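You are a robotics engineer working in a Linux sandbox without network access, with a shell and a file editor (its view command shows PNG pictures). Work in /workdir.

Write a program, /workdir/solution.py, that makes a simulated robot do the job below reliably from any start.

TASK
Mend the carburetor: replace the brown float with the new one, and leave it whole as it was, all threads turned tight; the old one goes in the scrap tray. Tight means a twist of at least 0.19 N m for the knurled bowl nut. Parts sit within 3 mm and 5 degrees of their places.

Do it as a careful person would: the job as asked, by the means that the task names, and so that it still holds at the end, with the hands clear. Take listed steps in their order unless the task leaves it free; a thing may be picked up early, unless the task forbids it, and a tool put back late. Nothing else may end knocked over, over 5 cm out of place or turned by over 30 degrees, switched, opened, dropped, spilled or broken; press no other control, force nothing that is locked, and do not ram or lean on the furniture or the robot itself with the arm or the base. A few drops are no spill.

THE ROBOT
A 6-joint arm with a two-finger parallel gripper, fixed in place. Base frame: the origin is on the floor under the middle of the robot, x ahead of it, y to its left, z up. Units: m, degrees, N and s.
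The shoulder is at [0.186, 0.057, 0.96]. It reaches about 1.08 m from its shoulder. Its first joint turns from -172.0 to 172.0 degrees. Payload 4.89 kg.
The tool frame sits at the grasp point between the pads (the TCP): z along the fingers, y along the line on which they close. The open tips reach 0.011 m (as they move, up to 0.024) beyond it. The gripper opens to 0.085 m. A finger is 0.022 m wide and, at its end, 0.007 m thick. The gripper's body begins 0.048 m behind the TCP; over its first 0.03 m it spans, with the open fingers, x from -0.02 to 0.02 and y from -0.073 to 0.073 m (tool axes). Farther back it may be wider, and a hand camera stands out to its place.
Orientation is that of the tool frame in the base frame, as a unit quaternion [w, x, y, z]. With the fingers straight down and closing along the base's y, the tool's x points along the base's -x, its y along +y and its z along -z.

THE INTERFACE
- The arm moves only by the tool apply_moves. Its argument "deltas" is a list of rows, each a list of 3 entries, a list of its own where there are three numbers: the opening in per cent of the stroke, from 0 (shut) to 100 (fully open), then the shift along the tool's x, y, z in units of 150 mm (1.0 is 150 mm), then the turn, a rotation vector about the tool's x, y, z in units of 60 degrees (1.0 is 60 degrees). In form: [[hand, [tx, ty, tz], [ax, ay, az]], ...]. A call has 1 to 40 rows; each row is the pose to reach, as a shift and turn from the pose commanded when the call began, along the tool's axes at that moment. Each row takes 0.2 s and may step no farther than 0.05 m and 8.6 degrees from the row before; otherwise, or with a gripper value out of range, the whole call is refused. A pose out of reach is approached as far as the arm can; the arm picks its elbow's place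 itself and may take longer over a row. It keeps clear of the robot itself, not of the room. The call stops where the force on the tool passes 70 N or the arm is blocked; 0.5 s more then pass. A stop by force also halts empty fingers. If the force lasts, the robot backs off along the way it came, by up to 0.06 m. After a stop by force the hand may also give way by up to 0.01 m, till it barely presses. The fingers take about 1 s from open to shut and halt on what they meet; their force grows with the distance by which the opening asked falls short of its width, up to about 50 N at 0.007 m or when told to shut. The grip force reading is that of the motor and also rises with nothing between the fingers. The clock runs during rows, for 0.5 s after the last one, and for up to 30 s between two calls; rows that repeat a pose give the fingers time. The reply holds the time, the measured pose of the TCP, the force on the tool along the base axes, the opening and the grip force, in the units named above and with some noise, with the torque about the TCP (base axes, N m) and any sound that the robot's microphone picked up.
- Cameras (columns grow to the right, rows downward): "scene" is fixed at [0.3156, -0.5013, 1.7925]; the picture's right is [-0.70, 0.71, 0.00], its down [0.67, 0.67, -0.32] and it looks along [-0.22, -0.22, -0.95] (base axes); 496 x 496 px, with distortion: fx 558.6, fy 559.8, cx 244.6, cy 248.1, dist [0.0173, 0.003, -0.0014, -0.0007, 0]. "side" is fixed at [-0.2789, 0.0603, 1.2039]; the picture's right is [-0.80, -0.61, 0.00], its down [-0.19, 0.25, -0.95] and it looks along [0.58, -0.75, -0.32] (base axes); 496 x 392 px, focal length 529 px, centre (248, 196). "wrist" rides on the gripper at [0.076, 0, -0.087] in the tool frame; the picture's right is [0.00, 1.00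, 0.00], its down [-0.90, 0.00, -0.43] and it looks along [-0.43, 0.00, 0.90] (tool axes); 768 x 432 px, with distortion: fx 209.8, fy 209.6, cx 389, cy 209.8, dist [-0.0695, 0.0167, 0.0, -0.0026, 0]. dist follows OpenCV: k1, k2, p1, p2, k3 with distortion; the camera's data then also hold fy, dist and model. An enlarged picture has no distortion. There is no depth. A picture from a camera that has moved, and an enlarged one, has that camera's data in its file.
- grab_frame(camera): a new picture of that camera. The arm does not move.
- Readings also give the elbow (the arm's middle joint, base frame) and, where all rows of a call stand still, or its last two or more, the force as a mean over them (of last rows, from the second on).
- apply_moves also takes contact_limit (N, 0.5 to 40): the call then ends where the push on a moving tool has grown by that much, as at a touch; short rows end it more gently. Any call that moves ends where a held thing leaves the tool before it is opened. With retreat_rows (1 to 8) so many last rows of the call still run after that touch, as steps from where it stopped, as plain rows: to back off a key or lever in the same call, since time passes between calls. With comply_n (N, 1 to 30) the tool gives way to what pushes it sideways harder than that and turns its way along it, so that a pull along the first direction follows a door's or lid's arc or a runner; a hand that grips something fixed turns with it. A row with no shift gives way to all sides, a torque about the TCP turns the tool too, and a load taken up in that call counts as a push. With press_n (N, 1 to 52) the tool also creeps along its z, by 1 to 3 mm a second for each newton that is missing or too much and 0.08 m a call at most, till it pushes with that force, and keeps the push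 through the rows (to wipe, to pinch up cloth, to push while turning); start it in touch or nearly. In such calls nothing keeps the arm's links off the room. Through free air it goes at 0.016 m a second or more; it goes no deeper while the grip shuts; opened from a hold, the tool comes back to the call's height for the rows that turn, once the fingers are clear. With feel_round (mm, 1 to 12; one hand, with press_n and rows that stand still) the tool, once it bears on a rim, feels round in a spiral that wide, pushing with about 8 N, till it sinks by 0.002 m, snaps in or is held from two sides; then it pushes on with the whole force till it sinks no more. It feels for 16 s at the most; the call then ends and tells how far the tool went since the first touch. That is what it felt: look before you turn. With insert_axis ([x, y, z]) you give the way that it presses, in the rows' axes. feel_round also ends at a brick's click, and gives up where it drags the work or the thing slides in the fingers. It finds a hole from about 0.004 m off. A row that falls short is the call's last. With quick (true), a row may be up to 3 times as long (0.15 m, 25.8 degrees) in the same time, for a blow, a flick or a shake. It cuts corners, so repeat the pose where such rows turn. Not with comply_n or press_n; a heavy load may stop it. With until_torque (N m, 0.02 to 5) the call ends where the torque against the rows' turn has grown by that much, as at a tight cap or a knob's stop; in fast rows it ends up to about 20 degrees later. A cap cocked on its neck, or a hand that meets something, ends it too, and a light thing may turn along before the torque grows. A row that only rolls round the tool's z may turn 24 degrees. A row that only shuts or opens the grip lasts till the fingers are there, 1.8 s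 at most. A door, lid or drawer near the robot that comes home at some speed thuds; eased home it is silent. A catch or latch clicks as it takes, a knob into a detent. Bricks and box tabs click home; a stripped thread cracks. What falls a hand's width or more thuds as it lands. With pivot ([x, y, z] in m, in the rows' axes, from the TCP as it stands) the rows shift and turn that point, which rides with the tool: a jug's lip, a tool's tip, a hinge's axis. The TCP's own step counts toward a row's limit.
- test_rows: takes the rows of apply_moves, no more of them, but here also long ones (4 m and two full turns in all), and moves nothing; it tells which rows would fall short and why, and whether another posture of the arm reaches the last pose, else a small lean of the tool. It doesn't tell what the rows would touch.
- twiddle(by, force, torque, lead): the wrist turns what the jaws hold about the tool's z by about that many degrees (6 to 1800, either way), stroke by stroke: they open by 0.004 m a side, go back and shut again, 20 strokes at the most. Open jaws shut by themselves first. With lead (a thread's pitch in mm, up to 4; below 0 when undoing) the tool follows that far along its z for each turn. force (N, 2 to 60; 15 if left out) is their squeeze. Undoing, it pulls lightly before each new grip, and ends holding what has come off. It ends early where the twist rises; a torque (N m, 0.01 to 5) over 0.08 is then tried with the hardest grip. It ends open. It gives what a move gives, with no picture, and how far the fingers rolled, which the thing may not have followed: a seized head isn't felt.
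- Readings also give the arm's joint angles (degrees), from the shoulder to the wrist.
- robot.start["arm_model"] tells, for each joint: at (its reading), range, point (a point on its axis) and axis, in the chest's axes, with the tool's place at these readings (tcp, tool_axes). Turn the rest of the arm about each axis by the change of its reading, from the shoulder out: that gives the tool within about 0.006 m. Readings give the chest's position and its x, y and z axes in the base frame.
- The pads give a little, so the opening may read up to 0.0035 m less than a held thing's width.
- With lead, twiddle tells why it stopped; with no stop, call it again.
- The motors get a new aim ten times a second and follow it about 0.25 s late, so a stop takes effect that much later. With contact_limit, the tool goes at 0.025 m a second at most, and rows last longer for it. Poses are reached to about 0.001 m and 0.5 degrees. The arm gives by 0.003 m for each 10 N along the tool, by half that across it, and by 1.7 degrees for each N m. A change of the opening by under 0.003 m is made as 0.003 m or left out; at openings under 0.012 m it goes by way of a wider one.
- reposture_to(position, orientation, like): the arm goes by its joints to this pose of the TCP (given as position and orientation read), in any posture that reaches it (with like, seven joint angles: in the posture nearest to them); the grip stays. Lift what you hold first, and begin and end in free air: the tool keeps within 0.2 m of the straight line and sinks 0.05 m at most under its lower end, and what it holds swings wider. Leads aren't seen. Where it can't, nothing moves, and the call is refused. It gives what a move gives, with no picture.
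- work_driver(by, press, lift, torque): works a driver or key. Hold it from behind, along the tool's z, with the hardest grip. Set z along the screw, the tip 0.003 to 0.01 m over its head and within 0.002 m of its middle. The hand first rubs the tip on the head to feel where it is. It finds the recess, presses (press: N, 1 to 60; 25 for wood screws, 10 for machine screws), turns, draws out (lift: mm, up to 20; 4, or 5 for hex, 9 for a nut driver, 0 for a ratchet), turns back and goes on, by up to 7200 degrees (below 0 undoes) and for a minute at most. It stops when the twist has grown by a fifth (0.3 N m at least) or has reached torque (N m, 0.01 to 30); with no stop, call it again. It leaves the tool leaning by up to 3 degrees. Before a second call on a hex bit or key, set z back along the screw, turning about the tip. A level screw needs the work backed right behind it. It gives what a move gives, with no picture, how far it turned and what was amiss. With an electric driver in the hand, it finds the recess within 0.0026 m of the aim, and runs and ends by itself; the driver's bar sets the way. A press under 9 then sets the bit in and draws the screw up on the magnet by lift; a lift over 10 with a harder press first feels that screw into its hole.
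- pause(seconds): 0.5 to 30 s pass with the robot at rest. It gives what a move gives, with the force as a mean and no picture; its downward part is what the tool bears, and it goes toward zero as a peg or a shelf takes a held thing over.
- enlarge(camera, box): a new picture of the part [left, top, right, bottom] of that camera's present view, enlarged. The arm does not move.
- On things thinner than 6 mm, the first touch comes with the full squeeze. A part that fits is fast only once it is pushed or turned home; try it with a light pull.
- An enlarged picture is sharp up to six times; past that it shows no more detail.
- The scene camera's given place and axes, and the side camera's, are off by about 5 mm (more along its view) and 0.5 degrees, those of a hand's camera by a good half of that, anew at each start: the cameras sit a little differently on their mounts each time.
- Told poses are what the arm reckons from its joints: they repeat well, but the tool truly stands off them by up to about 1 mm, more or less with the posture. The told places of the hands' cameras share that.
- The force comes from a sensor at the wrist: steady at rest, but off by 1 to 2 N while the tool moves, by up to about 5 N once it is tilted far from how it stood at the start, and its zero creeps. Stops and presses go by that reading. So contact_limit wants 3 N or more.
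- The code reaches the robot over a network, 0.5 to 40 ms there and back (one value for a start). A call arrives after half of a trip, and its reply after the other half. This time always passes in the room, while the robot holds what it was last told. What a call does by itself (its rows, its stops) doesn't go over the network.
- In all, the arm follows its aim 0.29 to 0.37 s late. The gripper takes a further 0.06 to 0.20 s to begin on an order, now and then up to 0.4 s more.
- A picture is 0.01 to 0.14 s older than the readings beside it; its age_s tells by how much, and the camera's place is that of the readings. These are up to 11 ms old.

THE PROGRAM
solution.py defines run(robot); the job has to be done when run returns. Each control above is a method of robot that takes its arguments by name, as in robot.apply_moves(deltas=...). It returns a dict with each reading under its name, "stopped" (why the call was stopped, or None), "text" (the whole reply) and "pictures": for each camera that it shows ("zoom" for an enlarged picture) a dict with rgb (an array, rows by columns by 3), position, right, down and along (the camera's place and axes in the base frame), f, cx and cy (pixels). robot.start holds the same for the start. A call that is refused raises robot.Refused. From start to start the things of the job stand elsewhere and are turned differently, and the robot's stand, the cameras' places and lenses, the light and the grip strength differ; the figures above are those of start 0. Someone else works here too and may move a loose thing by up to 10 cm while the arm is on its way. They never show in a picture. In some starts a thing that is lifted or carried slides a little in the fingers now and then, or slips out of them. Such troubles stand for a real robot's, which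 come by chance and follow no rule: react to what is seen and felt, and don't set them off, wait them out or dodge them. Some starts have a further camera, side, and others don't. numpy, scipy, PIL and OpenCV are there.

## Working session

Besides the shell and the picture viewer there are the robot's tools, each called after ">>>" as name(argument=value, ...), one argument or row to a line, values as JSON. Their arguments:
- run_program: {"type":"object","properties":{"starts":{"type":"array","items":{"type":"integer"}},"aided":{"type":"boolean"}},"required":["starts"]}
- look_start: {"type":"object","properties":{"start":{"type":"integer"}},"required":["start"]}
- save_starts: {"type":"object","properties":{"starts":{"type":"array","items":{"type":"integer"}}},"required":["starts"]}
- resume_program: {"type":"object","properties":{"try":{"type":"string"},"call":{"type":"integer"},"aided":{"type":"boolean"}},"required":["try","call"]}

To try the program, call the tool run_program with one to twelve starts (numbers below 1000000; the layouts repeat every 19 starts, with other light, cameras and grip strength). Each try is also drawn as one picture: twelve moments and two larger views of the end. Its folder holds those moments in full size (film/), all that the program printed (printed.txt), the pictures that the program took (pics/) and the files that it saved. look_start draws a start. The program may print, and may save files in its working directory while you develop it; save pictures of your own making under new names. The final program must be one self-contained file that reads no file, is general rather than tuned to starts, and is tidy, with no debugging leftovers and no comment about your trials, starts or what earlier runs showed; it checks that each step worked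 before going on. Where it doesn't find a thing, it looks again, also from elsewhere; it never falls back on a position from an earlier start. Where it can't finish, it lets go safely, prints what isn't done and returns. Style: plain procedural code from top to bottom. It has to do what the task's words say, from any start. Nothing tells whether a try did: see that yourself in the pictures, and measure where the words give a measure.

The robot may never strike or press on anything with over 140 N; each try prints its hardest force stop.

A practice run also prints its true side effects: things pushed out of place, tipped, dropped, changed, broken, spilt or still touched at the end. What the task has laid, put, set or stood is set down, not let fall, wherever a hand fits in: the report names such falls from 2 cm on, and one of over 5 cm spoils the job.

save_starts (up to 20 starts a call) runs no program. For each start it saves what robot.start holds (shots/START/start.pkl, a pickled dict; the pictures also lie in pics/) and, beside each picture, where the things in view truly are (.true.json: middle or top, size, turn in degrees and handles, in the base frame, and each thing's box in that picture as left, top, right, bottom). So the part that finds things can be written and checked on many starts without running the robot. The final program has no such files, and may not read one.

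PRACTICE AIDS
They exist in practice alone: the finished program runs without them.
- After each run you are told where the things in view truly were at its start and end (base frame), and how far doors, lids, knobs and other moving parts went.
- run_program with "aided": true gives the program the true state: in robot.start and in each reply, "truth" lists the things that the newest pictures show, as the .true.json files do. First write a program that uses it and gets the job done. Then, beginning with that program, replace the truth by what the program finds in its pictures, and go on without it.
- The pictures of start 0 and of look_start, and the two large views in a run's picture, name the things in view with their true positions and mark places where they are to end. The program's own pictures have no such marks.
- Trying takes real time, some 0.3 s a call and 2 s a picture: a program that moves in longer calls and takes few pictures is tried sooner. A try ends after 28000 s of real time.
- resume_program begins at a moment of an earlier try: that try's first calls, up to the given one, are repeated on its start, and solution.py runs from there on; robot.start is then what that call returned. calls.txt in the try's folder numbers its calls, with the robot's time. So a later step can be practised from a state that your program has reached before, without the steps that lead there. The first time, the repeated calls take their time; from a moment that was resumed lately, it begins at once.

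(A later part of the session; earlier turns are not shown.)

>>> run_program(
  starts=[0,14,7,1],
  aided=true,
)

```text
start 0: the program ran to its end; ended at 915 s after 1151 calls; force stops 0; side effects: none; picture: runs/020_start0/film.png
truly, at the start (base frame, m): new float middle [0.015, -0.598, 0.75], turned 4.0 degrees; float bowl middle [-0.02, -0.725, 0.826], turned -180.0 degrees; knurled bowl nut middle [-0.02, -0.725, 0.854], turned -180.0 degrees; scrap tray top [0.142, -0.739, 0.744], turned 57.0 degrees
truly, at the end (base frame, m): new float middle [-0.082, -0.6, 0.75], turned -15.0 degrees; float bowl middle [-0.026, -0.657, 0.766], turned -116.0 degrees; red sealing washer middle [0.076, -0.531, 0.741], turned -170.0 degrees; knurled bowl nut middle [0.102, -0.611, 0.747], turned -161.0 degrees; brown float middle [-0.02, -0.725, 0.822], turned 180.0 degrees; scrap tray top [0.142, -0.739, 0.744], turned 57.0 degrees; carburetor parts board middle [-0.215, -0.715, 0.752], turned -180.0 degrees; scrap tray middle [0.142, -0.739, 0.755], turned 57.0 degrees; short parallel middle [-0.37, -0.315, 0.748], turned 90.0 degrees
1140: apply_moves out of reach, approached as far as the arm can: row 1 (row 1: the arm would meet the robot's body; short by 0.
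1140: no hover
1142: apply_moves out of reach, approached as far as the arm can: row 1 (row 1: the arm would meet the robot's body; short by 0.
1142: no hover
1143: apply_moves out of reach, approached as far as the arm can: row 1 (row 1: the arm would meet the robot's body; short by 0.
1143: no hover
1144: apply_moves out of reach, approached as far as the arm can: row 1 (row 1: the arm would meet the robot's body; short by 0.
1144: no hover
1145: apply_moves out of reach, approached as far as the arm can: row 1 (row 1: the arm would meet the robot's body; short by 0.
1146: apply_moves out of reach, approached as far as the arm can: row 1 (row 1: the arm would meet the robot's body; short by 0.
1147: apply_moves out of reach, approached as far as the arm can: row 1 (row 1: the arm would meet the robot's body; short by 0.
1148: apply_moves out of reach, approached as far as the arm can: row 1 (row 1: the arm would meet the robot's body; short by 0.
1149: apply_moves out of reach, approached as far as the arm can: row 1 (row 1: the arm would meet the robot's body; short by 0.
1150: apply_moves out of reach, approached as far as the arm can: row 1 (row 1: the arm would meet the robot's body; short by 0.
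1151: apply_moves out of reach, approached as far as the arm can: row 1 (row 1: the arm would meet the robot's body; short by 0.
1151: Traceback (most recent call last):
  File "solution.py", line 1288, in run
    _run(Spy(robot))
    ~~~~^^^^^^^^^^^^
  File "solution.py", line 1329, in _run
    tip(job, part, rng)
    ~~~^^^^^^^^^^^^^^^^
  File "solution.py", line 1299, in tip
    find(job, part)
    ~~~~^^^^^^^^^^^
  File "solution.py", line 1233, in g
    try: r = f(*a, **k)
             ~^^^^^^^^^
  File "solution.py", line 886, in find
    raise Stuck(f'the {part.name} was not found')
<run_path>.Stuck: the bowl nut was not found

calls 1151 tests 799 pics 95 clock 915.0 real 1241 cpu 129 nut yaw -161.0

start 14: the program ran to its end; ended at 627 s after 420 calls; force stops 0; side effects: none; picture: runs/020_start14/film.png
truly, at the start (base frame, m): new float middle [0.123, -0.948, 0.75], turned 90.0 degrees; float bowl middle [-0.02, -0.875, 0.826], turned 180.0 degrees; knurled bowl nut middle [-0.02, -0.875, 0.854], turned 180.0 degrees; scrap tray top [0.24, -0.875, 0.744], turned 180.0 degrees
truly, at the end (base frame, m): new float middle [0.123, -0.948, 0.75], turned 90.0 degrees; float bowl middle [0.055, -0.702, 0.765], turned 88.0 degrees; red sealing washer middle [0.056, -0.773, 0.741], turned -175.0 degrees; knurled bowl nut middle [-0.02, -0.755, 0.747], turned -19.0 degrees; brown float middle [-0.02, -0.875, 0.822], turned 180.0 degrees; scrap tray top [0.24, -0.875, 0.744], turned 180.0 degrees; scrap tray middle [0.24, -0.875, 0.755], turned 180.0 degrees; carburetor parts board middle [-0.215, -0.865, 0.752], turned 180.0 degrees; tall flange nut middle [0.361, -0.831, 0.754], turned 180.0 degrees; bearing cup middle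 [0.361, -0.897, 0.761], turned 180.0 degrees; carburetor leaflet middle [-0.013, -1.117, 0.873], turned -176.0 degrees; tall flange nut middle [0.417, -0.831, 0.754], turned 180.0 degrees; blue-topped workpiece middle [-0.275, -0.44, 0.75], turned 90.0 degrees; bearing cup middle [0.417, -0.897, 0.761], turned 180.0 degrees
409: apply_moves out of reach, approached as far as the arm can: row 1 (row 1: the arm would meet the robot's body; short by 0.
409: no hover
411: apply_moves out of reach, approached as far as the arm can: row 1 (row 1: the arm would meet the robot's body; short by 0.
411: no hover
412: apply_moves out of reach, approached as far as the arm can: row 1 (row 1: the arm would meet the robot's body; short by 0.
412: no hover
413: apply_moves out of reach, approached as far as the arm can: row 1 (row 1: the arm would meet the robot's body; short by 0.
413: no hover
414: apply_moves out of reach, approached as far as the arm can: row 1 (row 1: the arm would meet the robot's body; short by 0.
415: apply_moves out of reach, approached as far as the arm can: row 1 (row 1: the arm would meet the robot's body; short by 0.
416: apply_moves out of reach, approached as far as the arm can: row 1 (row 1: the arm would meet the robot's body; short by 0.
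417: apply_moves out of reach, approached as far as the arm can: row 1 (row 1: the arm would meet the robot's body; short by 0.
418: apply_moves out of reach, approached as far as the arm can: row 1 (row 1: the arm would meet the robot's body; short by 0.
419: apply_moves out of reach, approached as far as the arm can: row 1 (row 1: the arm would meet the robot's body; short by 0.
420: apply_moves out of reach, approached as far as the arm can: row 1 (row 1: the arm would meet the robot's body; short by 0.
420: Traceback (most recent call last):
  File "solution.py", line 1288, in run
    _run(Spy(robot))
    ~~~~^^^^^^^^^^^^
  File "solution.py", line 1329, in _run
    tip(job, part, rng)
    ~~~^^^^^^^^^^^^^^^^
  File "solution.py", line 1299, in tip
    find(job, part)
    ~~~~^^^^^^^^^^^
  File "solution.py", line 1233, in g
    try: r = f(*a, **k)
             ~^^^^^^^^^
  File "solution.py", line 886, in find
    raise Stuck(f'the {part.name} was not found')
<run_path>.Stuck: the new float was not found

calls 420 tests 165 pics 74 clock 626.8 real 729 cpu 64 nut yaw -19.0

start 7: the program ran to its end; ended at 551 s after 622 calls; force stops 0; side effects: none; picture: runs/020_start7/film.png
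truly, at the start (base frame, m): new float middle [0.105, -0.64, 0.75], turned 63.0 degrees; float bowl middle [-0.02, -0.775, 0.826], turned 180.0 degrees; knurled bowl nut middle [-0.02, -0.775, 0.854], turned 180.0 degrees; scrap tray top [0.109, -0.82, 0.744], turned -179.0 degrees; carburetor parts board middle [-0.215, -0.765, 0.752], turned 180.0 degrees; carburetor leaflet middle [-0.132, -1.068, 0.873], turned 172.0 degrees; scrap tray middle [0.109, -0.82, 0.755], turned -179.0 degrees
truly, at the end (base frame, m): new float middle [0.105, -0.64, 0.75], turned 63.0 degrees; float bowl middle [-0.102, -0.601, 0.758], turned 73.0 degrees; red sealing washer middle [0.031, -0.592, 0.741], turned -176.0 degrees; knurled bowl nut middle [-0.032, -0.646, 0.747], turned -133.0 degrees; brown float middle [-0.02, -0.775, 0.822], turned 180.0 degrees; scrap tray top [0.109, -0.82, 0.744], turned -179.0 degrees; carburetor parts board middle [-0.215, -0.765, 0.752], turned 180.0 degrees; blue-topped workpiece middle [-0.275, -0.34, 0.75], turned 90.0 degrees; scrap tray middle [0.109, -0.82, 0.755], turned -179.0 degrees; short parallel middle [-0.37, -0.365, 0.748], turned 90.0 degrees; short parallel middle [-0.37, -0.315, 0.748], turned 90.0 degrees; strap clamp middle [-0.445, -0.343, 0.745], turned 90.0 degrees
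611: apply_moves out of reach, approached as far as the arm can: row 1 (row 1: the arm would meet the robot's body; short by 0.
611: no hover
613: apply_moves out of reach, approached as far as the arm can: row 1 (row 1: the arm would meet the robot's body; short by 0.
613: no hover
614: apply_moves out of reach, approached as far as the arm can: row 1 (row 1: the arm would meet the robot's body; short by 0.
614: no hover
615: apply_moves out of reach, approached as far as the arm can: row 1 (row 1: the arm would meet the robot's body; short by 0.
615: no hover
616: apply_moves out of reach, approached as far as the arm can: row 1 (row 1: the arm would meet the robot's body; short by 0.
617: apply_moves out of reach, approached as far as the arm can: row 1 (row 1: the arm would meet the robot's body; short by 0.
618: apply_moves out of reach, approached as far as the arm can: row 1 (row 1: the arm would meet the robot's body; short by 0.
619: apply_moves out of reach, approached as far as the arm can: row 1 (row 1: the arm would meet the robot's body; short by 0.
620: apply_moves out of reach, approached as far as the arm can: row 1 (row 1: the arm would meet the robot's body; short by 0.
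621: apply_moves out of reach, approached as far as the arm can: row 1 (row 1: the arm would meet the robot's body; short by 0.
622: apply_moves out of reach, approached as far as the arm can: row 1 (row 1: the arm would meet the robot's body; short by 0.
622: Traceback (most recent call last):
  File "solution.py", line 1288, in run
    _run(Spy(robot))
    ~~~~^^^^^^^^^^^^
  File "solution.py", line 1329, in _run
    tip(job, part, rng)
    ~~~^^^^^^^^^^^^^^^^
  File "solution.py", line 1299, in tip
    find(job, part)
    ~~~~^^^^^^^^^^^
  File "solution.py", line 1233, in g
    try: r = f(*a, **k)
             ~^^^^^^^^^
  File "solution.py", line 886, in find
    raise Stuck(f'the {part.name} was not found')
<run_path>.Stuck: the new float was not found

calls 622 tests 396 pics 69 clock 550.8 real 736 cpu 53 nut yaw -133.0

start 1: the program ran to its end; ended at 647 s after 631 calls; force stops 0; side effects: none; picture: runs/020_start1/film.png
truly, at the start (base frame, m): new float middle [0.998, -0.123, 0.75], turned 71.0 degrees; float bowl middle [0.925, -0.07, 0.826], turned -90.0 degrees; knurled bowl nut middle [0.925, -0.07, 0.854], turned -90.0 degrees; scrap tray top [0.807, -0.032, 0.744], turned 122.0 degrees; scrap tray middle [0.807, -0.032, 0.755], turned 122.0 degrees
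truly, at the end (base frame, m): new float middle [1.001, -0.126, 0.75], turned 65.0 degrees; float bowl middle [0.904, 0.058, 0.758], turned -79.0 degrees; red sealing washer middle [0.799, -0.182, 0.741], turned -99.0 degrees; knurled bowl nut middle [0.828, 0.136, 0.747], turned 166.0 degrees; brown float middle [0.925, -0.07, 0.822], turned -90.0 degrees; scrap tray top [0.807, -0.032, 0.744], turned 122.0 degrees; scrap tray middle [0.807, -0.032, 0.755], turned 122.0 degrees; tall flange nut middle [0.881, 0.311, 0.754], turned -90.0 degrees; bearing cup middle [0.947, 0.311, 0.761], turned -90.0 degrees; tall flange nut middle [0.881, 0.367, 0.754], turned -90.0 degrees; bearing cup middle [0.947, 0.367, 0.761], turned -90.0 degrees; joint parts board middle [0.915, 0.395, 0.747], turned -90.0 degrees; tall flange nut middle [0.881, 0.423, 0.754], turned -90.0 degrees; bearing cup middle [0.947, 0.423, 0.761], turned -90.0 degrees; tall flange nut middle [0.881, 0.479, 0.754], turned -90.0 degrees; bearing cup middle [0.947, 0.479, 0.761], turned -90.0 degrees
138: dropped bowl nut [0.725, -0.14, 0.753] 90
143: measure off bowl nut [2.1, -4.2, -1.3] q 0.62 tilt 88 head 117 true ([725.0, -140.0, 753.0], 90, True)
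148: measure off bowl nut [1.8, -4.7, -1.3] q 0.61 tilt 88 head 118 true ([725.0, -140.0, 753.0], 90, True)
150: measure off bowl nut [1.4, -3.1, -1.3] q 0.61 tilt 87 head 120 true ([725.0, -140.0, 753.0], 90, True)
150: held tilt bowl nut 90 believed 87
154: held tilt bowl nut 91 believed 87
183: after 45 calls bowl nut [0.736, -0.136, 0.747] 0
204: dropped float bowl [0.904, 0.058, 0.758] 0
209: after 5 calls float bowl [0.904, 0.058, 0.758] 0
244: dropped new float [1.001, -0.126, 0.75] 0
358: no hover
455: no hover
583: no hover
605: after 361 calls new float [1.001, -0.126, 0.75] 0
626: dropped bowl nut [0.828, 0.136, 0.747] 0
631: after 5 calls bowl nut [0.828, 0.136, 0.747] 0
calls 631 tests 381 pics 90 clock 646.9 real 736 cpu 68 nut yaw 166.0
```

```bash
cd /workdir && for r in 020_start0 020_start14 020_start7; do echo == $r; grep -n "KEY" runs/$r/out.txt | grep -v "no hover\|out of reach" | head -30 | cut -c1-170; grep -n -m3 "out of reach" runs/$r/out.txt | cut -c1-250; done; cat dev/wrap.py | head -80
```

```text
== 020_start0
355:[195 374.8] KEY dropped bowl nut [-0.088, -0.611, 0.753] 90
762:[529 453.7] KEY after 334 calls bowl nut [0.102, -0.611, 0.747] 0
796:[551 494.2] KEY dropped float bowl [-0.026, -0.657, 0.766] 90
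929:[671 516.1]   KEY not taken float bowl 0.0664
970:[699 537.0]   KEY not taken float bowl 0.0664
1011:[727 558.5]   KEY not taken float bowl 0.0664
1052:[755 582.1]   KEY not taken float bowl 0.0664
1093:[783 604.8]   KEY not taken float bowl 0.0664
1134:[811 628.9]   KEY not taken float bowl 0.0664
1175:[839 650.5]   KEY not taken float bowl 0.0664
1216:[867 670.5]   KEY not taken float bowl 0.0664
1257:[895 693.1]   KEY not taken float bowl 0.0664
1298:[923 716.6]   KEY not taken float bowl 0.0664
1339:[951 737.2]   KEY not taken float bowl 0.0664
1380:[979 759.3]   KEY not taken float bowl 0.0664
1421:[1007 781.8]   KEY not taken float bowl 0.0664
1462:[1035 803.0]   KEY not taken float bowl 0.0664
1503:[1063 824.6]   KEY not taken float bowl 0.0664
1544:[1091 847.6]   KEY not taken float bowl 0.0664
1546:[1091 847.6] KEY STUCK the float bowl did not get to its place
1547:[1091 847.6] KEY after 540 calls float bowl [-0.026, -0.657, 0.766] 90
1584:[1114 883.0] KEY dropped new float [-0.082, -0.6, 0.75] 0
1662:[1133 899.5] KEY STUCK the new float was not found
1663:[1133 899.5] KEY after 19 calls new float [-0.082, -0.6, 0.75] 0
1733:[1151 915.0] KEY Traceback (most recent call last):
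351:[193 374.8] apply_moves {} 13 position: [-0.0777, -0.6179, 0.9107]; wrist_force: [1.0, 0.6, 0.9]; moment: [-0.09, 0.13, 0.01]; finger_gap: 0.0403; gripper_force: 0.0; out of reach, approached as far as the arm can: row 10 (row 10: the arm would m
352:[193 374.8] KEY apply_moves out of reach, approached as far as the arm can: row 10 (row 10: the arm would meet the robot's body; short by 
792:[549 494.2] apply_moves {} 13 position: [-0.0806, -0.6176, 0.9107]; wrist_force: [0.9, -0.3, 1.1]; moment: [0.01, 0.1, -0.02]; finger_gap: 0.0664; gripper_force: 0.1; out of reach, approached as far as the arm can: row 10 (row 10: the arm would m
== 020_start14
301:[137 377.8] KEY dropped bowl nut [-0.11, -0.754, 0.753] 90
336:[149 395.4]   KEY held tilt bowl nut 90 believed 85
347:[153 400.3]     KEY held tilt bowl nut 10 believed 6
469:[261 413.0] KEY after 124 calls bowl nut [-0.02, -0.755, 0.747] 0
502:[283 454.0] KEY dropped float bowl [-0.065, -0.764, 0.758] 180
671:[364 560.0]       KEY The float bowl slipped out of the fingers.
784:[401 612.0] KEY STUCK the float bowl was not found
785:[401 612.0] KEY after 118 calls float bowl [0.055, -0.702, 0.765] 90
862:[420 626.8] KEY Traceback (most recent call last):
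730:[386 600.8]     apply_moves {} 5 position: [0.0439, -0.7008, 0.8917]; wrist_force: [0.7, -2.2, 1.0]; moment: [0.19, 0.19, 0.25]; finger_gap: 0.0663; gripper_force: 0.0; out of reach, approached as far as the arm can: row 4 (row 4: the arm would m
731:[386 600.8]     KEY apply_moves out of reach, approached as far as the arm can: row 4 (row 4: the arm would meet the robot's body; short by 0.
735:[388 602.6]         apply_moves {} 2 position: [0.0438, -0.701, 0.8915]; wrist_force: [1.0, -2.1, 0.9]; moment: [0.19, 0.21, 0.23]; finger_gap: 0.0663; gripper_force: 0.1; out of reach, approached as far as the arm can: row 1 (row 1: the arm woul
== 020_start7
324:[158 371.5] KEY dropped bowl nut [-0.118, -0.646, 0.753] 90
500:[308 395.1]       KEY The bowl nut slipped out of the fingers.
522:[315 401.7] KEY after 157 calls bowl nut [-0.035, -0.65, 0.747] 0
556:[337 444.7] KEY dropped float bowl [-0.036, -0.694, 0.766] 90
917:[603 536.5] KEY STUCK the float bowl was not found
918:[603 536.5] KEY after 266 calls float bowl [-0.102, -0.601, 0.758] 0
995:[622 550.8] KEY Traceback (most recent call last):
320:[156 371.5] apply_moves {} 13 position: [-0.1017, -0.6521, 0.9105]; wrist_force: [1.0, -0.4, 0.1]; moment: [0.06, 0.15, 0.03]; finger_gap: 0.04; gripper_force: 0.0; out of reach, approached as far as the arm can: row 11 (row 11: the arm would mee
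321:[156 371.5] KEY apply_moves out of reach, approached as far as the arm can: row 11 (row 11: the arm would meet the robot's body; short by 
552:[335 444.7] apply_moves {} 13 position: [-0.1134, -0.6519, 0.911]; wrist_force: [0.7, -0.7, -0.1]; moment: [0.12, 0.11, 0.01]; finger_gap: 0.0664; gripper_force: 0.1; out of reach, approached as far as the arm can: row 10 (row 10: the arm would m


# ================================================================ practice logging
import pickle, time as _time, traceback, builtins
np.set_printoptions(precision=4, suppress=True, linewidth=200)
LOG, OUT, TRUE, KEY = [], [], {}, []
NAMES = {'bowl nut': 'knurled bowl nut', 'sealing washer': 'red sealing washer'}
CTX = {'job': None, 'n': 0, 'clock': 0, 'stack': []}
def say(*a):
    OUT.append(f"[{CTX['n']} {CTX['clock']}] " + '  ' * len(CTX['stack']) + ' '.join(str(x) for x in a))
def key(*a):
    say('KEY', *a); KEY.append(f"{CTX['n']}: " + ' '.join(str(x) for x in a))
def print(*a):
    key(*a)
class Spy:
    def __init__(self, robot):
        self.r = robot; self.start = robot.start; self.Refused = robot.Refused
        self.keep(robot.start)
    def keep(self, r):
        for t in r.get('truth') or []:
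            if 'centre' in t: TRUE[t['name']] = dict(t, n=CTX['n'])
    def __getattr__(self, name):
        def call(**kw):
            r = getattr(self.r, name)(**kw)
            CTX['n'] += 1; CTX['clock'] = r.get('clock', CTX['clock']); self.keep(r)
            job = CTX['job']
            if name in ('grab_frame', 'enlarge'):
                pic = list(r['pictures'].values())[0]
                LOG.append(dict(tag=f"{CTX['n']} " + '/'.join(CTX['stack'][-2:]), cam=kw['camera'], meta={k: v for k, v in pic.items() if k != 'rgb'}, p=job.place.copy(), R=job.axes.copy(), gap=job.gap, truth=r.get('truth'), err=job.mount_error.copy(), png=cv2.imencode('.png', pic['rgb'][:, :, ::-1])[1].tobytes()))
                say(name, kw['camera'], 'pic', len(LOG) - 1)
            elif name == 'test_rows':
                CTX['tests'] = CTX.get('tests', 0) + 1
                say(name, r['text'][:150])
            else:
                skip = ('chest', 'elbow', 'joints allow', 'clock', 'orientation', 'joint angles')
                say(name, {k: v for k, v in kw.items() if k != 'deltas'}, len(kw.get('deltas', [])), '; '.join(l[:150] for l in r['text'].split('\n') if not l.startswith(skip)))
                for l in r['text'].split('\n'):
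                    if 'out of reach' in l or 'blocked' in l or 'hear' in l or 'sound' in l or 'passed' in l: key(name, l[:110])
            return r
        return call
def true_mid(part):
    t = TRUE.get(NAMES.get(part.name, part.name))
    return t and (np.array(t['centre']), t['tilt'], t['n'])
def mm(v): return (np.array(v) * 1000).round(1).tolist()
def traced(name, after=None):
    f = globals()[name]
    def g(*a, **k):
        label = name + ''.join(' ' + x.name for x in a if hasattr(x, 'name'))
        say('>', label); CTX['stack'].append(label)
        try: r = f(*a, **k)
        finally: CTX['stack'].pop()
        say('<', label, r if isinstance(r, (bool, np.bool_)) else '', after(r, *a) if after else '')
        return r
    globals()[name] = g
def _accept(r, job, part, view, found):
    t = true_mid(part); fresh = t and t[2] == CTX['n']
    s = f"q {found.quality:.2f} tilt {tilt_of(found.axis):.0f} head {np.degrees(np.arctan2(found.axis[1], found.axis[0])):.0f} true {t and (mm(t[0]), t[1], fresh)}"
    mid = found.foot + found.axis * part.height / 2
    if not r:
        if fresh and apart(t[0], mid) < 0.015: key('MISSED', part.name, '/'.join(CTX['stack'][-1:]), s)
        return s + f' at {mm(mid)}'
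    mid = part.place + part.axis * part.height / 2
    tt = t and (t[1] if part.name in ('bowl nut', 'float bowl') else min(t[1], 180 - t[1]))
    if not fresh or np.linalg.norm(mid - t[0]) > 0.003 or abs(tt - tilt_of(part.axis)) > 7: key('measure off', part.name, t and mm(mid - t[0]), s)
    return s + f" place {mm(part.place)} free-place {mm(found.foot - part.place)} ERR {t and mm(mid - t[0])}"
def _hold(r, job):
    if not job.held: return ''
    h = job.held; t = true_mid(h.part); axis = job.axes @ h.axis
    tt = t and (t[1] if h.part.name in ('bowl nut', 'float bowl') else min(t[1], 180 - t[1]))
    if t and abs(tt - tilt_of(axis)) > 3: key('held tilt', h.part.name, t[1], 'believed %.0f' % tilt_of(axis))
    return f"{h.part.name} q {CTX['q']:.2f} offset {mm(h.offset)} HELDERR {t and (mm(job.place + job.axes @ h.offset + axis * h.part.height / 2 - t[0]), t[1])}"
def _hover(r, job, *a):
    if not r: key('no hover'); return ''
    lean = lambda v: round(np.degrees(np.arctan2(-v[0], -v[2])))
    y = r.axes[:, 1]
    return f"lean {lean(UP @ r.axes)} then {lean(r.upward)} yaw {(np.degrees(np.arctan2(y[1], y[0]) - bearing(r.point)) + 90) % 360 - 180:.0f} cost {r.cost * 1000:.1f} point {mm(r.point)}"
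def _deck(r, job, *a):
    t = TRUE.get('knurled bowl nut') or TRUE.get('float bowl')
    return f"deck {job.deck is not None and mm(job.deck)} DECKERR {t and job.deck is not None and mm(job.deck - at_level(t['centre'], 0.808))} mount {mm(job.mount_error)}"
def _tray(r, job):
```

```bash
cd /workdir && sed -n 800,975p runs/020_start0/out.txt | grep -v "test_rows Row\|test_rows " | cut -c1-230 | head -90; sed -n 800,975p runs/020_start0/out.txt | grep "test_rows" | cut -d']' -f2 | cut -c1-160 | sed 's/[0-9.]\+/N/g' | sort | uniq -c | sort -rn | head
```

```text
[552 495.5]     > inspect float bowl
[552 495.5]       > hover
[644 499.3]         apply_moves {} 3 position: [-0.0807, -0.6214, 0.9101]; wrist_force: [1.2, 0.7, 0.8]; moment: [-0.1, 0.2, 0.01]; finger_gap: 0.0664; gripper_force: 0.1
[644 499.3]       < hover  lean -18 then -18 yaw 15 cost 9.3 point [-80.6, -617.5, 758.6]
[645 499.3]       grab_frame wrist pic 55
[646 499.3]       enlarge wrist pic 56
[646 499.3]       > accept float bowl
[646 499.3]       < accept float bowl True q 0.72 tilt 90 head 153 true ([-26.0, -657.0, 766.0], 90, True) place [-10.4, -665.8, 767.0] free-place [-0.1, 0.3, 0.8] ERR [-0.6, -0.7, 0.9]
[646 499.3]     < inspect float bowl True 
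[646 499.3]   < find float bowl  
[646 499.3]   > take float bowl
[646 499.3]     > hover
[669 510.1]       apply_moves {} 10 position: [-0.0244, -0.6589, 0.9101]; wrist_force: [0.5, 0.0, 0.6]; moment: [0.0, 0.09, -0.04]; finger_gap: 0.0664; gripper_force: 0.1
[669 510.1]     < hover  lean 0 then 0 yaw 71 cost 18.4 point [-24.5, -658.7, 766.9]
[670 514.9]     apply_moves {'contact_limit': 8} 19 position: [-0.0251, -0.6594, 0.8161]; wrist_force: [-0.4, 0.1, 6.8]; moment: [-0.2, 0.19, -0.05]; finger_gap: 0.0669; gripper_force: 1.6
[671 516.1]     apply_moves {'contact_limit': 4} 14 position: [-0.0251, -0.6596, 0.8161]; wrist_force: [0.5, 0.9, 3.2]; moment: [-0.01, 0.18, -0.04]; finger_gap: 0.0664; gripper_force: 0.2; stopped in row 3: the force on the tool 
[671 516.1]   KEY not taken float bowl 0.0664
[671 516.1]   < take float bowl False 
[671 516.1]   > find float bowl
[672 517.6]     apply_moves {} 4 position: [-0.0242, -0.6585, 0.9097]; wrist_force: [0.5, 0.1, 0.1]; moment: [-0.02, 0.07, -0.02]; finger_gap: 0.0664; gripper_force: 0.0
[673 518.7]     apply_moves {} 2 position: [-0.0242, -0.6586, 0.9095]; wrist_force: [0.5, 0.3, 0.4]; mean force: [0.52, 0.17, 0.11]; moment: [-0.04, 0.07, -0.02]; finger_gap: 0.0664; gripper_force: 0.1
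[673 518.7]     > inspect float bowl
[673 518.7]       > hover
[675 521.2]         apply_moves {} 8 position: [-0.0264, -0.6573, 0.9097]; wrist_force: [1.0, -0.3, 0.9]; moment: [0.05, 0.14, -0.03]; finger_gap: 0.0664; gripper_force: 0.1
[675 521.2]       < hover  lean 0 then 0 yaw 15 cost 0.3 point [-26.6, -657.7, 758.6]
[676 521.2]       grab_frame wrist pic 57
[677 521.2]       enlarge wrist pic 58
[677 521.2]       > accept float bowl
[677 521.2]       < accept float bowl True q 0.72 tilt 90 head 154 true ([-26.0, -657.0, 766.0], 90, True) place [-10.4, -665.6, 766.9] free-place [-0.0, -0.6, -2.0] ERR [-0.7, -0.5, 1.0]
[677 521.2]     < inspect float bowl True 
[677 521.2]   < find float bowl  
[677 521.2]   > take float bowl
[677 521.2]     > hover
[697 531.1]       apply_moves {} 17 position: [-0.0254, -0.6587, 0.9096]; wrist_force: [0.8, -0.1, 0.8]; moment: [0.01, 0.13, -0.02]; finger_gap: 0.0664; gripper_force: 0.1
[697 531.1]     < hover  lean 0 then 0 yaw -109 cost 19.2 point [-24.6, -658.5, 767.0]
[698 535.9]     apply_moves {'contact_limit': 8} 19 position: [-0.0252, -0.6591, 0.8161]; wrist_force: [0.6, -0.7, 5.6]; moment: [-0.11, 0.19, -0.01]; finger_gap: 0.0669; gripper_force: 1.6
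[699 537.0]     apply_moves {'contact_limit': 4} 14 position: [-0.0253, -0.6593, 0.816]; wrist_force: [-0.4, 1.4, 3.0]; moment: [-0.05, 0.1, -0.06]; finger_gap: 0.0664; gripper_force: 0.5; stopped in row 3: the force on the tool c
[699 537.0]   KEY not taken float bowl 0.0664
[699 537.0]   < take float bowl False 
[699 537.0]   > find float bowl
[700 538.6]     apply_moves {} 4 position: [-0.0244, -0.6584, 0.9099]; wrist_force: [1.2, 0.0, -0.1]; moment: [0.02, 0.17, -0.05]; finger_gap: 0.0664; gripper_force: 0.0
[701 539.7]     apply_moves {} 2 position: [-0.0244, -0.6584, 0.9097]; wrist_force: [0.9, -0.2, 0.0]; mean force: [0.89, -0.24, -0.02]; moment: [0.05, 0.12, -0.04]; finger_gap: 0.0664; gripper_force: 0.0
[701 539.7]     > inspect float bowl
      9        test_rows would fall short: row N, N, N, N, N, N, N, N, N, N, N, N, N, N (row N: the arm would meet the robot's body; short by N m and N degr
      9          test_rows would fall short: row N, N, N, N, N, N, N, N, N, N, N, N, N, N, N, N, N, N, N (row N: the arm would meet the robot's body; short by
      9          test_rows would fall short: row N, N, N, N, N, N, N, N, N, N (row N: the arm would meet the robot's body; short by N m and N degrees; no clear 
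      7          test_rows would fall short: row N, N, N, N, N, N, N, N, N (row N: the arm would meet the robot's body; short by N m and N degrees; no clear post
      6          test_rows would fall short: row N, N, N, N, N, N, N, N, N, N, N, N, N (row N: the arm would meet the robot's body; short by N m and N degrees;
      6          test_rows would fall short: row N, N, N, N (row N: the arm would meet the robot's body; short by N m and N degrees; another posture of the arm re
      5        test_rows would fall short: row N, N, N, N, N, N, N, N, N, N, N, N, N (row N: the arm would meet the robot's body; short by N m and N
      5          test_rows would fall short: row N, N, N, N, N, N, N, N (row N: the arm would meet the robot's body; short by N m and N degrees; no clear posture
      4          test_rows would fall short: row N, N, N, N, N, N, N, N (row N: the arm would meet the robot's body; short by N m and N degrees; no clear posture r
      3        test_rows would fall short: row N, N, N, N, N, N, N, N, N, N, N, N, N, N, N, N, N, N (row N: the arm would meet the robot's body; short by N
```

```bash
cd /workdir && sed -n 600,740p runs/020_start14/out.txt | grep -v "test_rows " | cut -c1-250 | head -120
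```

```text
[325 522.3]     > hover
[326 524.1]       apply_moves {} 3 position: [0.0993, -0.8584, 0.8214]; wrist_force: [-0.3, -0.1, -0.9]; moment: [0.01, -0.06, -0.02]; finger_gap: 0.0507; gripper_force: 19.3
[328 527.7]       apply_moves {} 14 position: [-0.117, -0.7489, 0.8212]; wrist_force: [0.1, -0.2, -0.5]; moment: [0.03, 0.01, -0.03]; finger_gap: 0.0503; gripper_force: 18.9
[328 527.7]     < hover  lean 0 then 0 yaw -90 cost 0.0 point [-101.0, -752.2, 766.8]
[328 527.7]     > check_hold
[329 527.7]       enlarge wrist pic 60
[329 527.7]       fit q 0.85 [-102.1, -752.6, 807.9]
[329 527.7]     < check_hold True float bowl q 0.85 offset [16.1, 0.4, 12.0] HELDERR ([0.9, -0.7, 1.1], 90)
[329 527.7]     > set_down
[330 529.5]       apply_moves {'contact_limit': 8} 4 position: [-0.1168, -0.7489, 0.8056]; wrist_force: [0.0, -0.3, 0.1]; moment: [0.05, -0.01, -0.01]; finger_gap: 0.0503; gripper_force: 18.6
[331 532.5]       apply_moves {'contact_limit': 4} 14 position: [-0.1169, -0.7493, 0.7787]; wrist_force: [-0.4, -0.3, 0.7]; moment: [0.08, -0.04, -0.02]; finger_gap: 0.0503; gripper_force: 19.1; stopped in row 13: the force on the tool changed by as 
[332 533.9]       apply_moves {} 2 position: [-0.1168, -0.7493, 0.7786]; wrist_force: [-0.5, -0.3, 0.5]; mean force: [-0.49, -0.25, 0.49]; moment: [0.06, -0.07, -0.02]; finger_gap: 0.0659; gripper_force: 0.0
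[332 533.9]     < set_down True 
[332 533.9]   < park True 
[332 533.9]   > find float bowl
[333 535.3]     apply_moves {} 4 position: [-0.1164, -0.7488, 0.9101]; wrist_force: [-0.3, -0.6, 0.3]; moment: [0.08, -0.04, -0.03]; finger_gap: 0.0659; gripper_force: 0.1
[334 536.3]     apply_moves {} 2 position: [-0.1165, -0.7489, 0.9099]; wrist_force: [-0.4, -0.5, 0.2]; mean force: [-0.34, -0.35, 0.3]; moment: [0.06, -0.06, -0.03]; finger_gap: 0.0659; gripper_force: 0.1
[334 536.3]     > inspect float bowl
[334 536.3]       > hover
[336 537.5]         apply_moves {} 2 position: [-0.1185, -0.7484, 0.9101]; wrist_force: [0.1, -0.2, 0.3]; moment: [0.03, 0.01, -0.02]; finger_gap: 0.0659; gripper_force: 0.0
[336 537.5]       < hover  lean 0 then 0 yaw -90 cost 1.8 point [-118.8, -748.2, 758.4]
[337 537.5]       grab_frame wrist pic 61
[338 537.5]       enlarge wrist pic 62
[338 537.5]       > accept float bowl
[338 537.5]       < accept float bowl True q 0.86 tilt 90 head 168 true ([-120.0, -749.0, 765.0], 90, True) place [-101.2, -753.4, 766.8] free-place [-0.8, 0.2, -2.2] ERR [1.0, -0.5, 1.7]
[338 537.5]     < inspect float bowl True 
[338 537.5]   < find float bowl  
[338 537.5]   > take float bowl
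[338 537.5]     > hover
[358 547.6]       apply_moves {} 2 position: [-0.1168, -0.75, 0.9099]; wrist_force: [-0.1, 0.0, 0.0]; moment: [-0.01, -0.01, -0.01]; finger_gap: 0.0659; gripper_force: 0.1
[358 547.6]     < hover  lean 0 then 0 yaw -89 cost 18.8 point [-116.7, -750.0, 766.7]
[359 552.3]     apply_moves {'contact_limit': 8} 19 position: [-0.1167, -0.7506, 0.8139]; wrist_force: [-0.4, 0.1, 0.7]; moment: [0.01, -0.05, 0.0]; finger_gap: 0.0659; gripper_force: 0.1
[360 555.8]     apply_moves {'contact_limit': 4} 14 position: [-0.1163, -0.7503, 0.7788]; wrist_force: [-0.3, 0.1, 0.5]; moment: [-0.02, -0.07, 0.02]; finger_gap: 0.0659; gripper_force: 0.0
[360 555.8]     > measure float bowl
[361 555.8]       enlarge wrist pic 63
[361 555.8]       fit q 0.85 [-102.0, -752.8, 765.7]
[361 555.8]       > accept float bowl
[361 555.8]       < accept float bowl True q 0.85 tilt 90 head 168 true ([-120.0, -749.0, 765.0], 90, True) place [-101.1, -753.0, 766.8] free-place [-0.9, 0.2, -1.1] ERR [1.1, -0.1, 1.7]
[361 555.8]     < measure float bowl  
[362 558.3]     apply_moves {} 2 position: [-0.1163, -0.7503, 0.7789]; wrist_force: [-0.3, -0.1, 0.7]; mean force: [-0.2, -0.07, 0.51]; moment: [0.01, -0.08, 0.01]; finger_gap: 0.0503; gripper_force: 19.2
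[362 558.3]     > measure float bowl
[363 558.3]       enlarge wrist pic 64
[363 558.3]       fit q 0.83 [-102.2, -753.8, 765.7]
[363 558.3]       > accept float bowl
[363 558.3]       < accept float bowl True q 0.83 tilt 90 head 167 true ([-120.0, -750.0, 765.0], 90, True) place [-101.4, -754.0, 766.8] free-place [-0.9, 0.2, -1.0] ERR [0.9, -0.1, 1.7]
[363 558.3]     < measure float bowl  
[363 558.3]   < take float bowl True float bowl q 0.83 offset [15.4, 0.5, 12.2] HELDERR ([0.9, -0.1, 1.7], 90)
[363 558.3]   > park
[363 558.3]     > hover
[364 560.0]       apply_moves {} 3 position: [-0.1174, -0.7496, 0.8221]; wrist_force: [-0.4, -0.1, 0.1]; moment: [0.0, -0.06, -0.03]; finger_gap: 0.0467; gripper_force: 0.0; stopped in row 3: the held thing left the tool; the commanded pose is now th
[364 560.0]       KEY The float bowl slipped out of the fingers.
[365 562.5]       pause {'seconds': 2} 0 position: [-0.1174, -0.7496, 0.8221]; wrist_force: [-0.5, 0.1, 0.5]; mean force: [-0.39, -0.05, 0.31]; moment: [-0.02, -0.08, -0.02]; finger_gap: 0.0467; gripper_force: 0.1
[365 562.5]     KEY no hover
[365 562.5]     < hover  
[365 562.5]     > check_hold
[365 562.5]     < check_hold False 
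[365 562.5]   < park False 
[365 562.5]   > find float bowl
[366 563.9]     apply_moves {} 3 position: [-0.1171, -0.7496, 0.9106]; wrist_force: [-0.1, -0.3, 0.4]; moment: [0.06, -0.01, -0.02]; finger_gap: 0.0467; gripper_force: 0.1
[367 565.3]     apply_moves {} 2 position: [-0.1171, -0.7497, 0.9106]; wrist_force: [0.0, -0.2, 0.3]; mean force: [-0.04, -0.22, 0.35]; moment: [0.04, -0.01, -0.02]; finger_gap: 0.0655; gripper_force: 0.0
[367 565.3]     > inspect float bowl
[367 565.3]       > hover
[369 566.7]         apply_moves {} 3 position: [-0.117, -0.7496, 0.9106]; wrist_force: [-0.2, -0.1, 0.2]; moment: [0.02, -0.03, -0.02]; finger_gap: 0.0655; gripper_force: 0.1
[369 566.7]       < hover  lean 0 then 0 yaw -75 cost 1.5 point [-117.4, -749.6, 758.4]
[370 566.7]       grab_frame wrist pic 65
[371 566.7]       enlarge wrist pic 66
[371 566.7]       > accept float bowl
[371 566.7]       < accept float bowl True q 0.83 tilt 180 head -90 true ([-151.0, -737.0, 758.0], 180, True) place [-150.6, -737.4, 776.6] free-place [0.0, -0.0, 0.0] ERR [0.4, -0.4, 0.4]
[371 566.7]     < inspect float bowl True 
[371 566.7]   < find float bowl  
[371 566.7]   > take float bowl
[371 566.7]     > hover
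[373 578.0]       apply_moves {} 6 position: [-0.144, -0.7355, 0.9099]; wrist_force: [-1.3, -0.3, -1.6]; moment: [-0.02, -0.02, -0.01]; finger_gap: 0.0655; gripper_force: 0.0
[373 578.0]     < hover  lean 36 then -54 yaw -59 cost 1.2 point [-150.6, -737.4, 760.7]
[374 583.0]     apply_moves {'contact_limit': 8} 20 position: [-0.1437, -0.7358, 0.8053]; wrist_force: [-2.1, -0.1, -1.4]; moment: [-0.02, -0.11, 0.04]; finger_gap: 0.0655; gripper_force: 0.1
[375 586.4]     apply_moves {'contact_limit': 4} 14 position: [-0.1436, -0.7358, 0.7698]; wrist_force: [-1.3, -0.2, -1.4]; moment: [-0.04, -0.03, 0.0]; finger_gap: 0.0655; gripper_force: 0.0
[375 586.4]     > measure float bowl
[376 586.4]       enlarge wrist pic 67
[376 586.4]       fit q 0.80 [-150.8, -737.1, 776.5]
[376 586.4]       > accept float bowl
[376 586.4]       < accept float bowl True q 0.80 tilt 180 head -90 true ([-151.0, -737.0, 758.0], 180, True) place [-150.5, -737.0, 776.6] free-place [-0.3, -0.1, -0.1] ERR [0.5, -0.0, 0.4]
[376 586.4]     < measure float bowl  
[377 588.3]     apply_moves {} 2 position: [-0.1437, -0.7358, 0.7699]; wrist_force: [-1.5, -0.2, -1.1]; mean force: [-1.36, -0.18, -1.43]; moment: [-0.04, -0.04, 0.0]; finger_gap: 0.0507; gripper_force: 17.0
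[377 588.3]     > measure float bowl
[378 588.3]       enlarge wrist pic 68
[378 588.3]       fit q 0.76 [-151.0, -737.9, 776.3]
[378 588.3]       > accept float bowl
[378 588.3]       < accept float bowl True q 0.76 tilt 180 head -90 true ([-151.0, -738.0, 758.0], 180, True) place [-150.4, -737.7, 776.6] free-place [-0.6, -0.2, -0.3] ERR [0.6, 0.3, 0.4]
[378 588.3]     < measure float bowl  
[378 588.3]   < take float bowl True float bowl q 0.76 offset [-9.6, 0.2, -1.3] HELDERR ([0.6, 0.3, 0.4], 180)
[378 588.3]   > park
[378 588.3]     > hover
[379 589.9]       apply_moves {} 3 position: [-0.1434, -0.7358, 0.8131]; wrist_force: [-1.4, -0.5, -3.0]; moment: [0.0, 0.04, -0.02]; finger_gap: 0.0507; gripper_force: 17.0
[381 593.3]       apply_moves {} 13 position: [0.0435, -0.701, 0.8166]; wrist_force: [0.2, -2.2, 0.8]; moment: [0.16, 0.22, 0.25]; finger_gap: 0.0507; gripper_force: 16.8
[381 593.3]     < hover  lean -54 then -54 yaw -90 cost 27.0 point [37.0, -701.2, 766.8]
[381 593.3]     > check_hold
[382 593.3]       enlarge wrist pic 69
[382 593.3]       fit q 0.74 [37.4, -701.2, 808.7]
[382 593.3]     < check_hold True float bowl q 0.74 offset [-9.6, 0.2, -1.3] HELDERR ([-1.0, -0.5, 0.6], 90)
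[382 593.3]     > set_down
[383 595.2]       apply_moves {'contact_limit': 8} 4 position: [0.0439, -0.7009, 0.8007]; wrist_force: [0.9, -2.2, 0.7]; moment: [0.18, 0.28, 0.27]; finger_gap: 0.0507; gripper_force: 17.4
[384 598.2]       apply_moves {'contact_limit': 4} 14 position: [0.043, -0.7011, 0.773]; wrist_force: [1.1, -2.2, 1.9]; moment: [0.15, 0.28, 0.23]; finger_gap: 0.0507; gripper_force: 17.3; stopped in row 12: the force on the tool changed by as much a
[385 599.4]       apply_moves {} 2 position: [0.043, -0.7012, 0.773]; wrist_force: [0.9, -2.0, 1.6]; mean force: [0.88, -2.05, 1.62]; moment: [0.15, 0.29, 0.23]; finger_gap: 0.0663; gripper_force: 0.1
[385 599.4]     < set_down True 
[385 599.4]   < park True 
[385 599.4]   > find float bowl
[386 600.8]     apply_moves {} 5 position: [0.0439, -0.7008, 0.8917]; wrist_force: [0.7, -2.2, 1.0]; moment: [0.19, 0.19, 0.25]; finger_gap: 0.0663; gripper_force: 0.0; out of reach, approached as far as the arm can: row 4 (row 4: the arm would meet 
[386 600.8]     KEY apply_moves out of reach, approached as far as the arm can: row 4 (row 4: the arm would meet the robot's body; short by 0.
[387 601.8]     apply_moves {} 2 position: [0.0438, -0.701, 0.8914]; wrist_force: [1.0, -2.1, 1.0]; mean force: [0.88, -2.02, 0.98]; moment: [0.19, 0.23, 0.24]; finger_gap: 0.0663; gripper_force: 0.1
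[387 601.8]     > inspect float bowl
[387 601.8]       > hover
[388 602.6]         apply_moves {} 2 position: [0.0438, -0.701, 0.8915]; wrist_force: [1.0, -2.1, 0.9]; moment: [0.19, 0.21, 0.23]; finger_gap: 0.0663; gripper_force: 0.1; out of reach, approached as far as the arm can: row 1 (row 1: the arm would me
[388 602.6]         KEY apply_moves out of reach, approached as far as the arm can: row 1 (row 1: the arm would meet the robot's body; short by 0.
[388 602.6]       KEY no hover
[388 602.6]       < hover  
[388 602.6]     < inspect float bowl False 
[389 602.6]     grab_frame wrist pic 70
```

View /workdir/runs/020_start0/film.png

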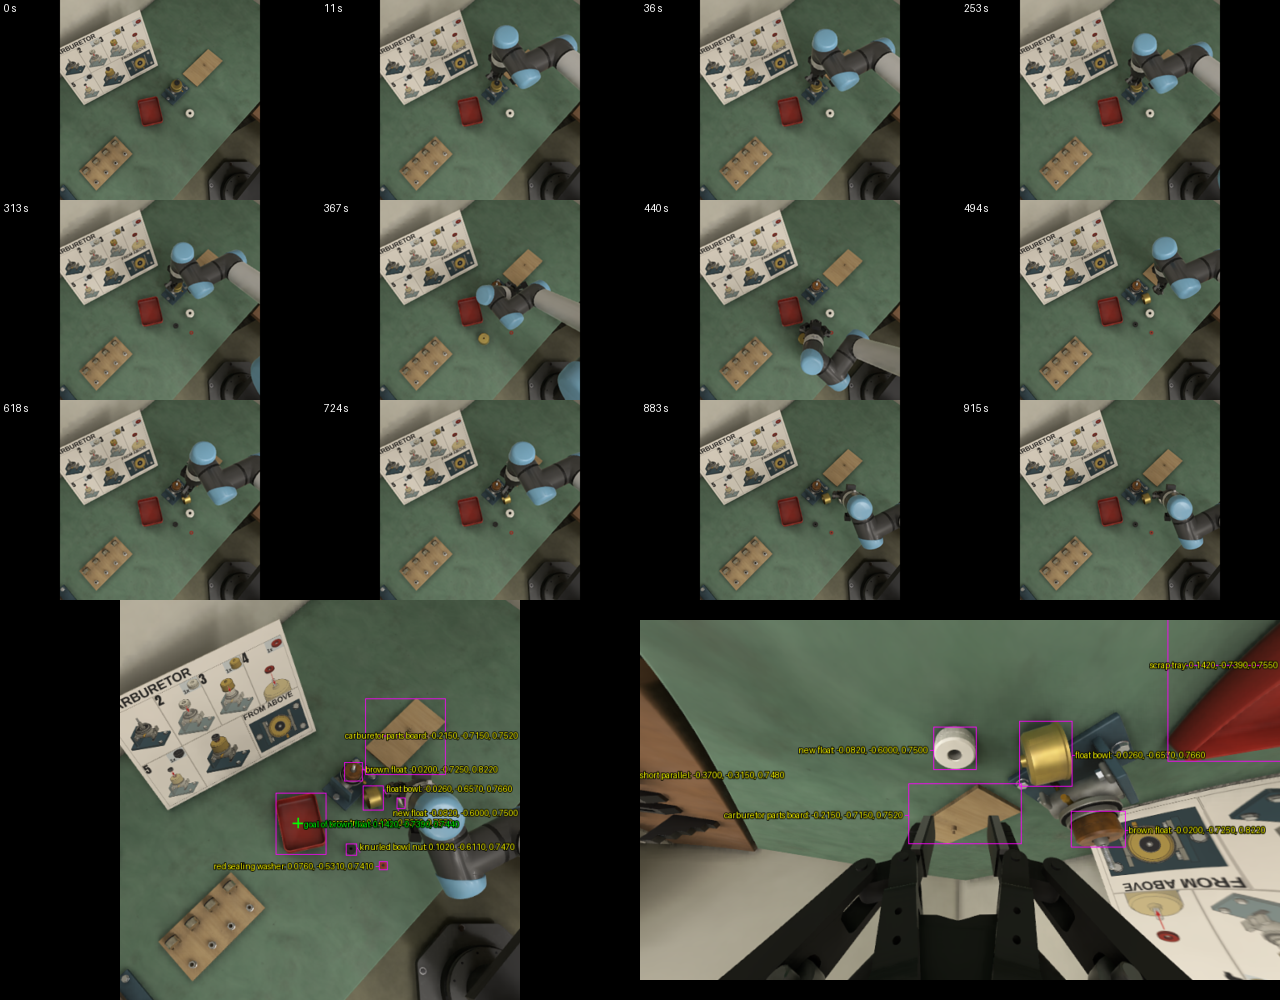

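```bash
cd /workdir && for f in runs/01[3-9]*/out.txt runs/02*/out.txt; do grep -n "left the tool" $f | grep apply_moves | while IFS= read l; do n=${l%%:*}; echo "== $f $(echo "$l" | cut -c1-130)"; sed -n "$((n-12)),$n p" $f | grep -E "> (park|scrap|thread_on|take)|< take" | tail -1 | cut -c1-120; sed -n "$n,$((n+200))p" $f | grep -m1 -E "< accept" | cut -c1-170; done; done 2>/dev/null | head -120
```

```text
== runs/016_start16/out.txt 89:[50 254.7]     apply_moves {} 20 position: [0.7641, -0.2079, 0.9103]; wrist_force: [0.1, 0.5, -0.3]; moment: [-0.05, 0.02, 0.01
[47 250.6]   > park
== runs/017_start10/out.txt 468:[235 476.7]     apply_moves {} 7 position: [0.8379, -0.12, 0.8988]; wrist_force: [-0.4, 0.7, 0.3]; moment: [-0.11, -0.06, 0.01
[232 473.8]   > thread_on
== runs/017_start15/out.txt 357:[179 409.0]     apply_moves {} 3 position: [0.6327, -0.1732, 0.8146]; wrist_force: [0.1, -0.2, -0.2]; moment: [0.03, 0.01, -0.
[178 407.2]   > thread_on
== runs/017_start15/out.txt 502:[248 489.5]     apply_moves {} 3 position: [0.7079, -0.1964, 0.8119]; wrist_force: [0.5, 0.0, -0.3]; moment: [-0.01, 0.09, -0.
[247 487.9]   > thread_on
== runs/017_start16/out.txt 361:[183 410.4]     apply_moves {} 17 position: [0.752, -0.2185, 0.8701]; wrist_force: [-0.1, 0.3, 0.2]; moment: [-0.05, -0.01, -0
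[180 407.0]   > thread_on
== runs/017_start7/out.txt 454:[231 446.1]     apply_moves {} 11 position: [0.0039, -0.6904, 0.8264]; wrist_force: [0.4, -1.3, -0.2]; moment: [0.2, 0.07, -0.
[228 443.1]   > thread_on
== runs/020_start1/out.txt 509:[234 512.5] apply_moves {} 2 position: [0.9918, -0.1162, 0.8187]; wrist_force: [0.5, 0.0, 0.0]; moment: [0.04, 0.08, 0.0]; fin
[260 545.3]       < accept new float False q 0.18 tilt 0 head 0 true ([1001.0, -126.0, 750.0], 0, True) at [1058.9, 56.3, 765.2]
== runs/020_start14/out.txt 670:[364 560.0]       apply_moves {} 3 position: [-0.1174, -0.7496, 0.8221]; wrist_force: [-0.4, -0.1, 0.1]; moment: [0.0, -0.06, 
[363 558.3]   > park
[371 566.7]       < accept float bowl True q 0.83 tilt 180 head -90 true ([-151.0, -737.0, 758.0], 180, True) place [-150.6, -737.4, 776.6] free-place [0.0, -0.0, 0.0] ER
== runs/020_start7/out.txt 499:[308 395.1]       apply_moves {} 27 position: [-0.0262, -0.6604, 0.8169]; wrist_force: [0.3, -1.7, -0.3]; moment: [0.24, 0.07,
[299 390.2]   > park
[315 401.7]       < accept bowl nut True q 0.77 tilt 0 head 0 true ([-35.0, -650.0, 747.0], 0, True) place [-35.1, -649.6, 740.5] free-place [0.1, 0.6, 2.2] ERR [-0.1, 0.
```

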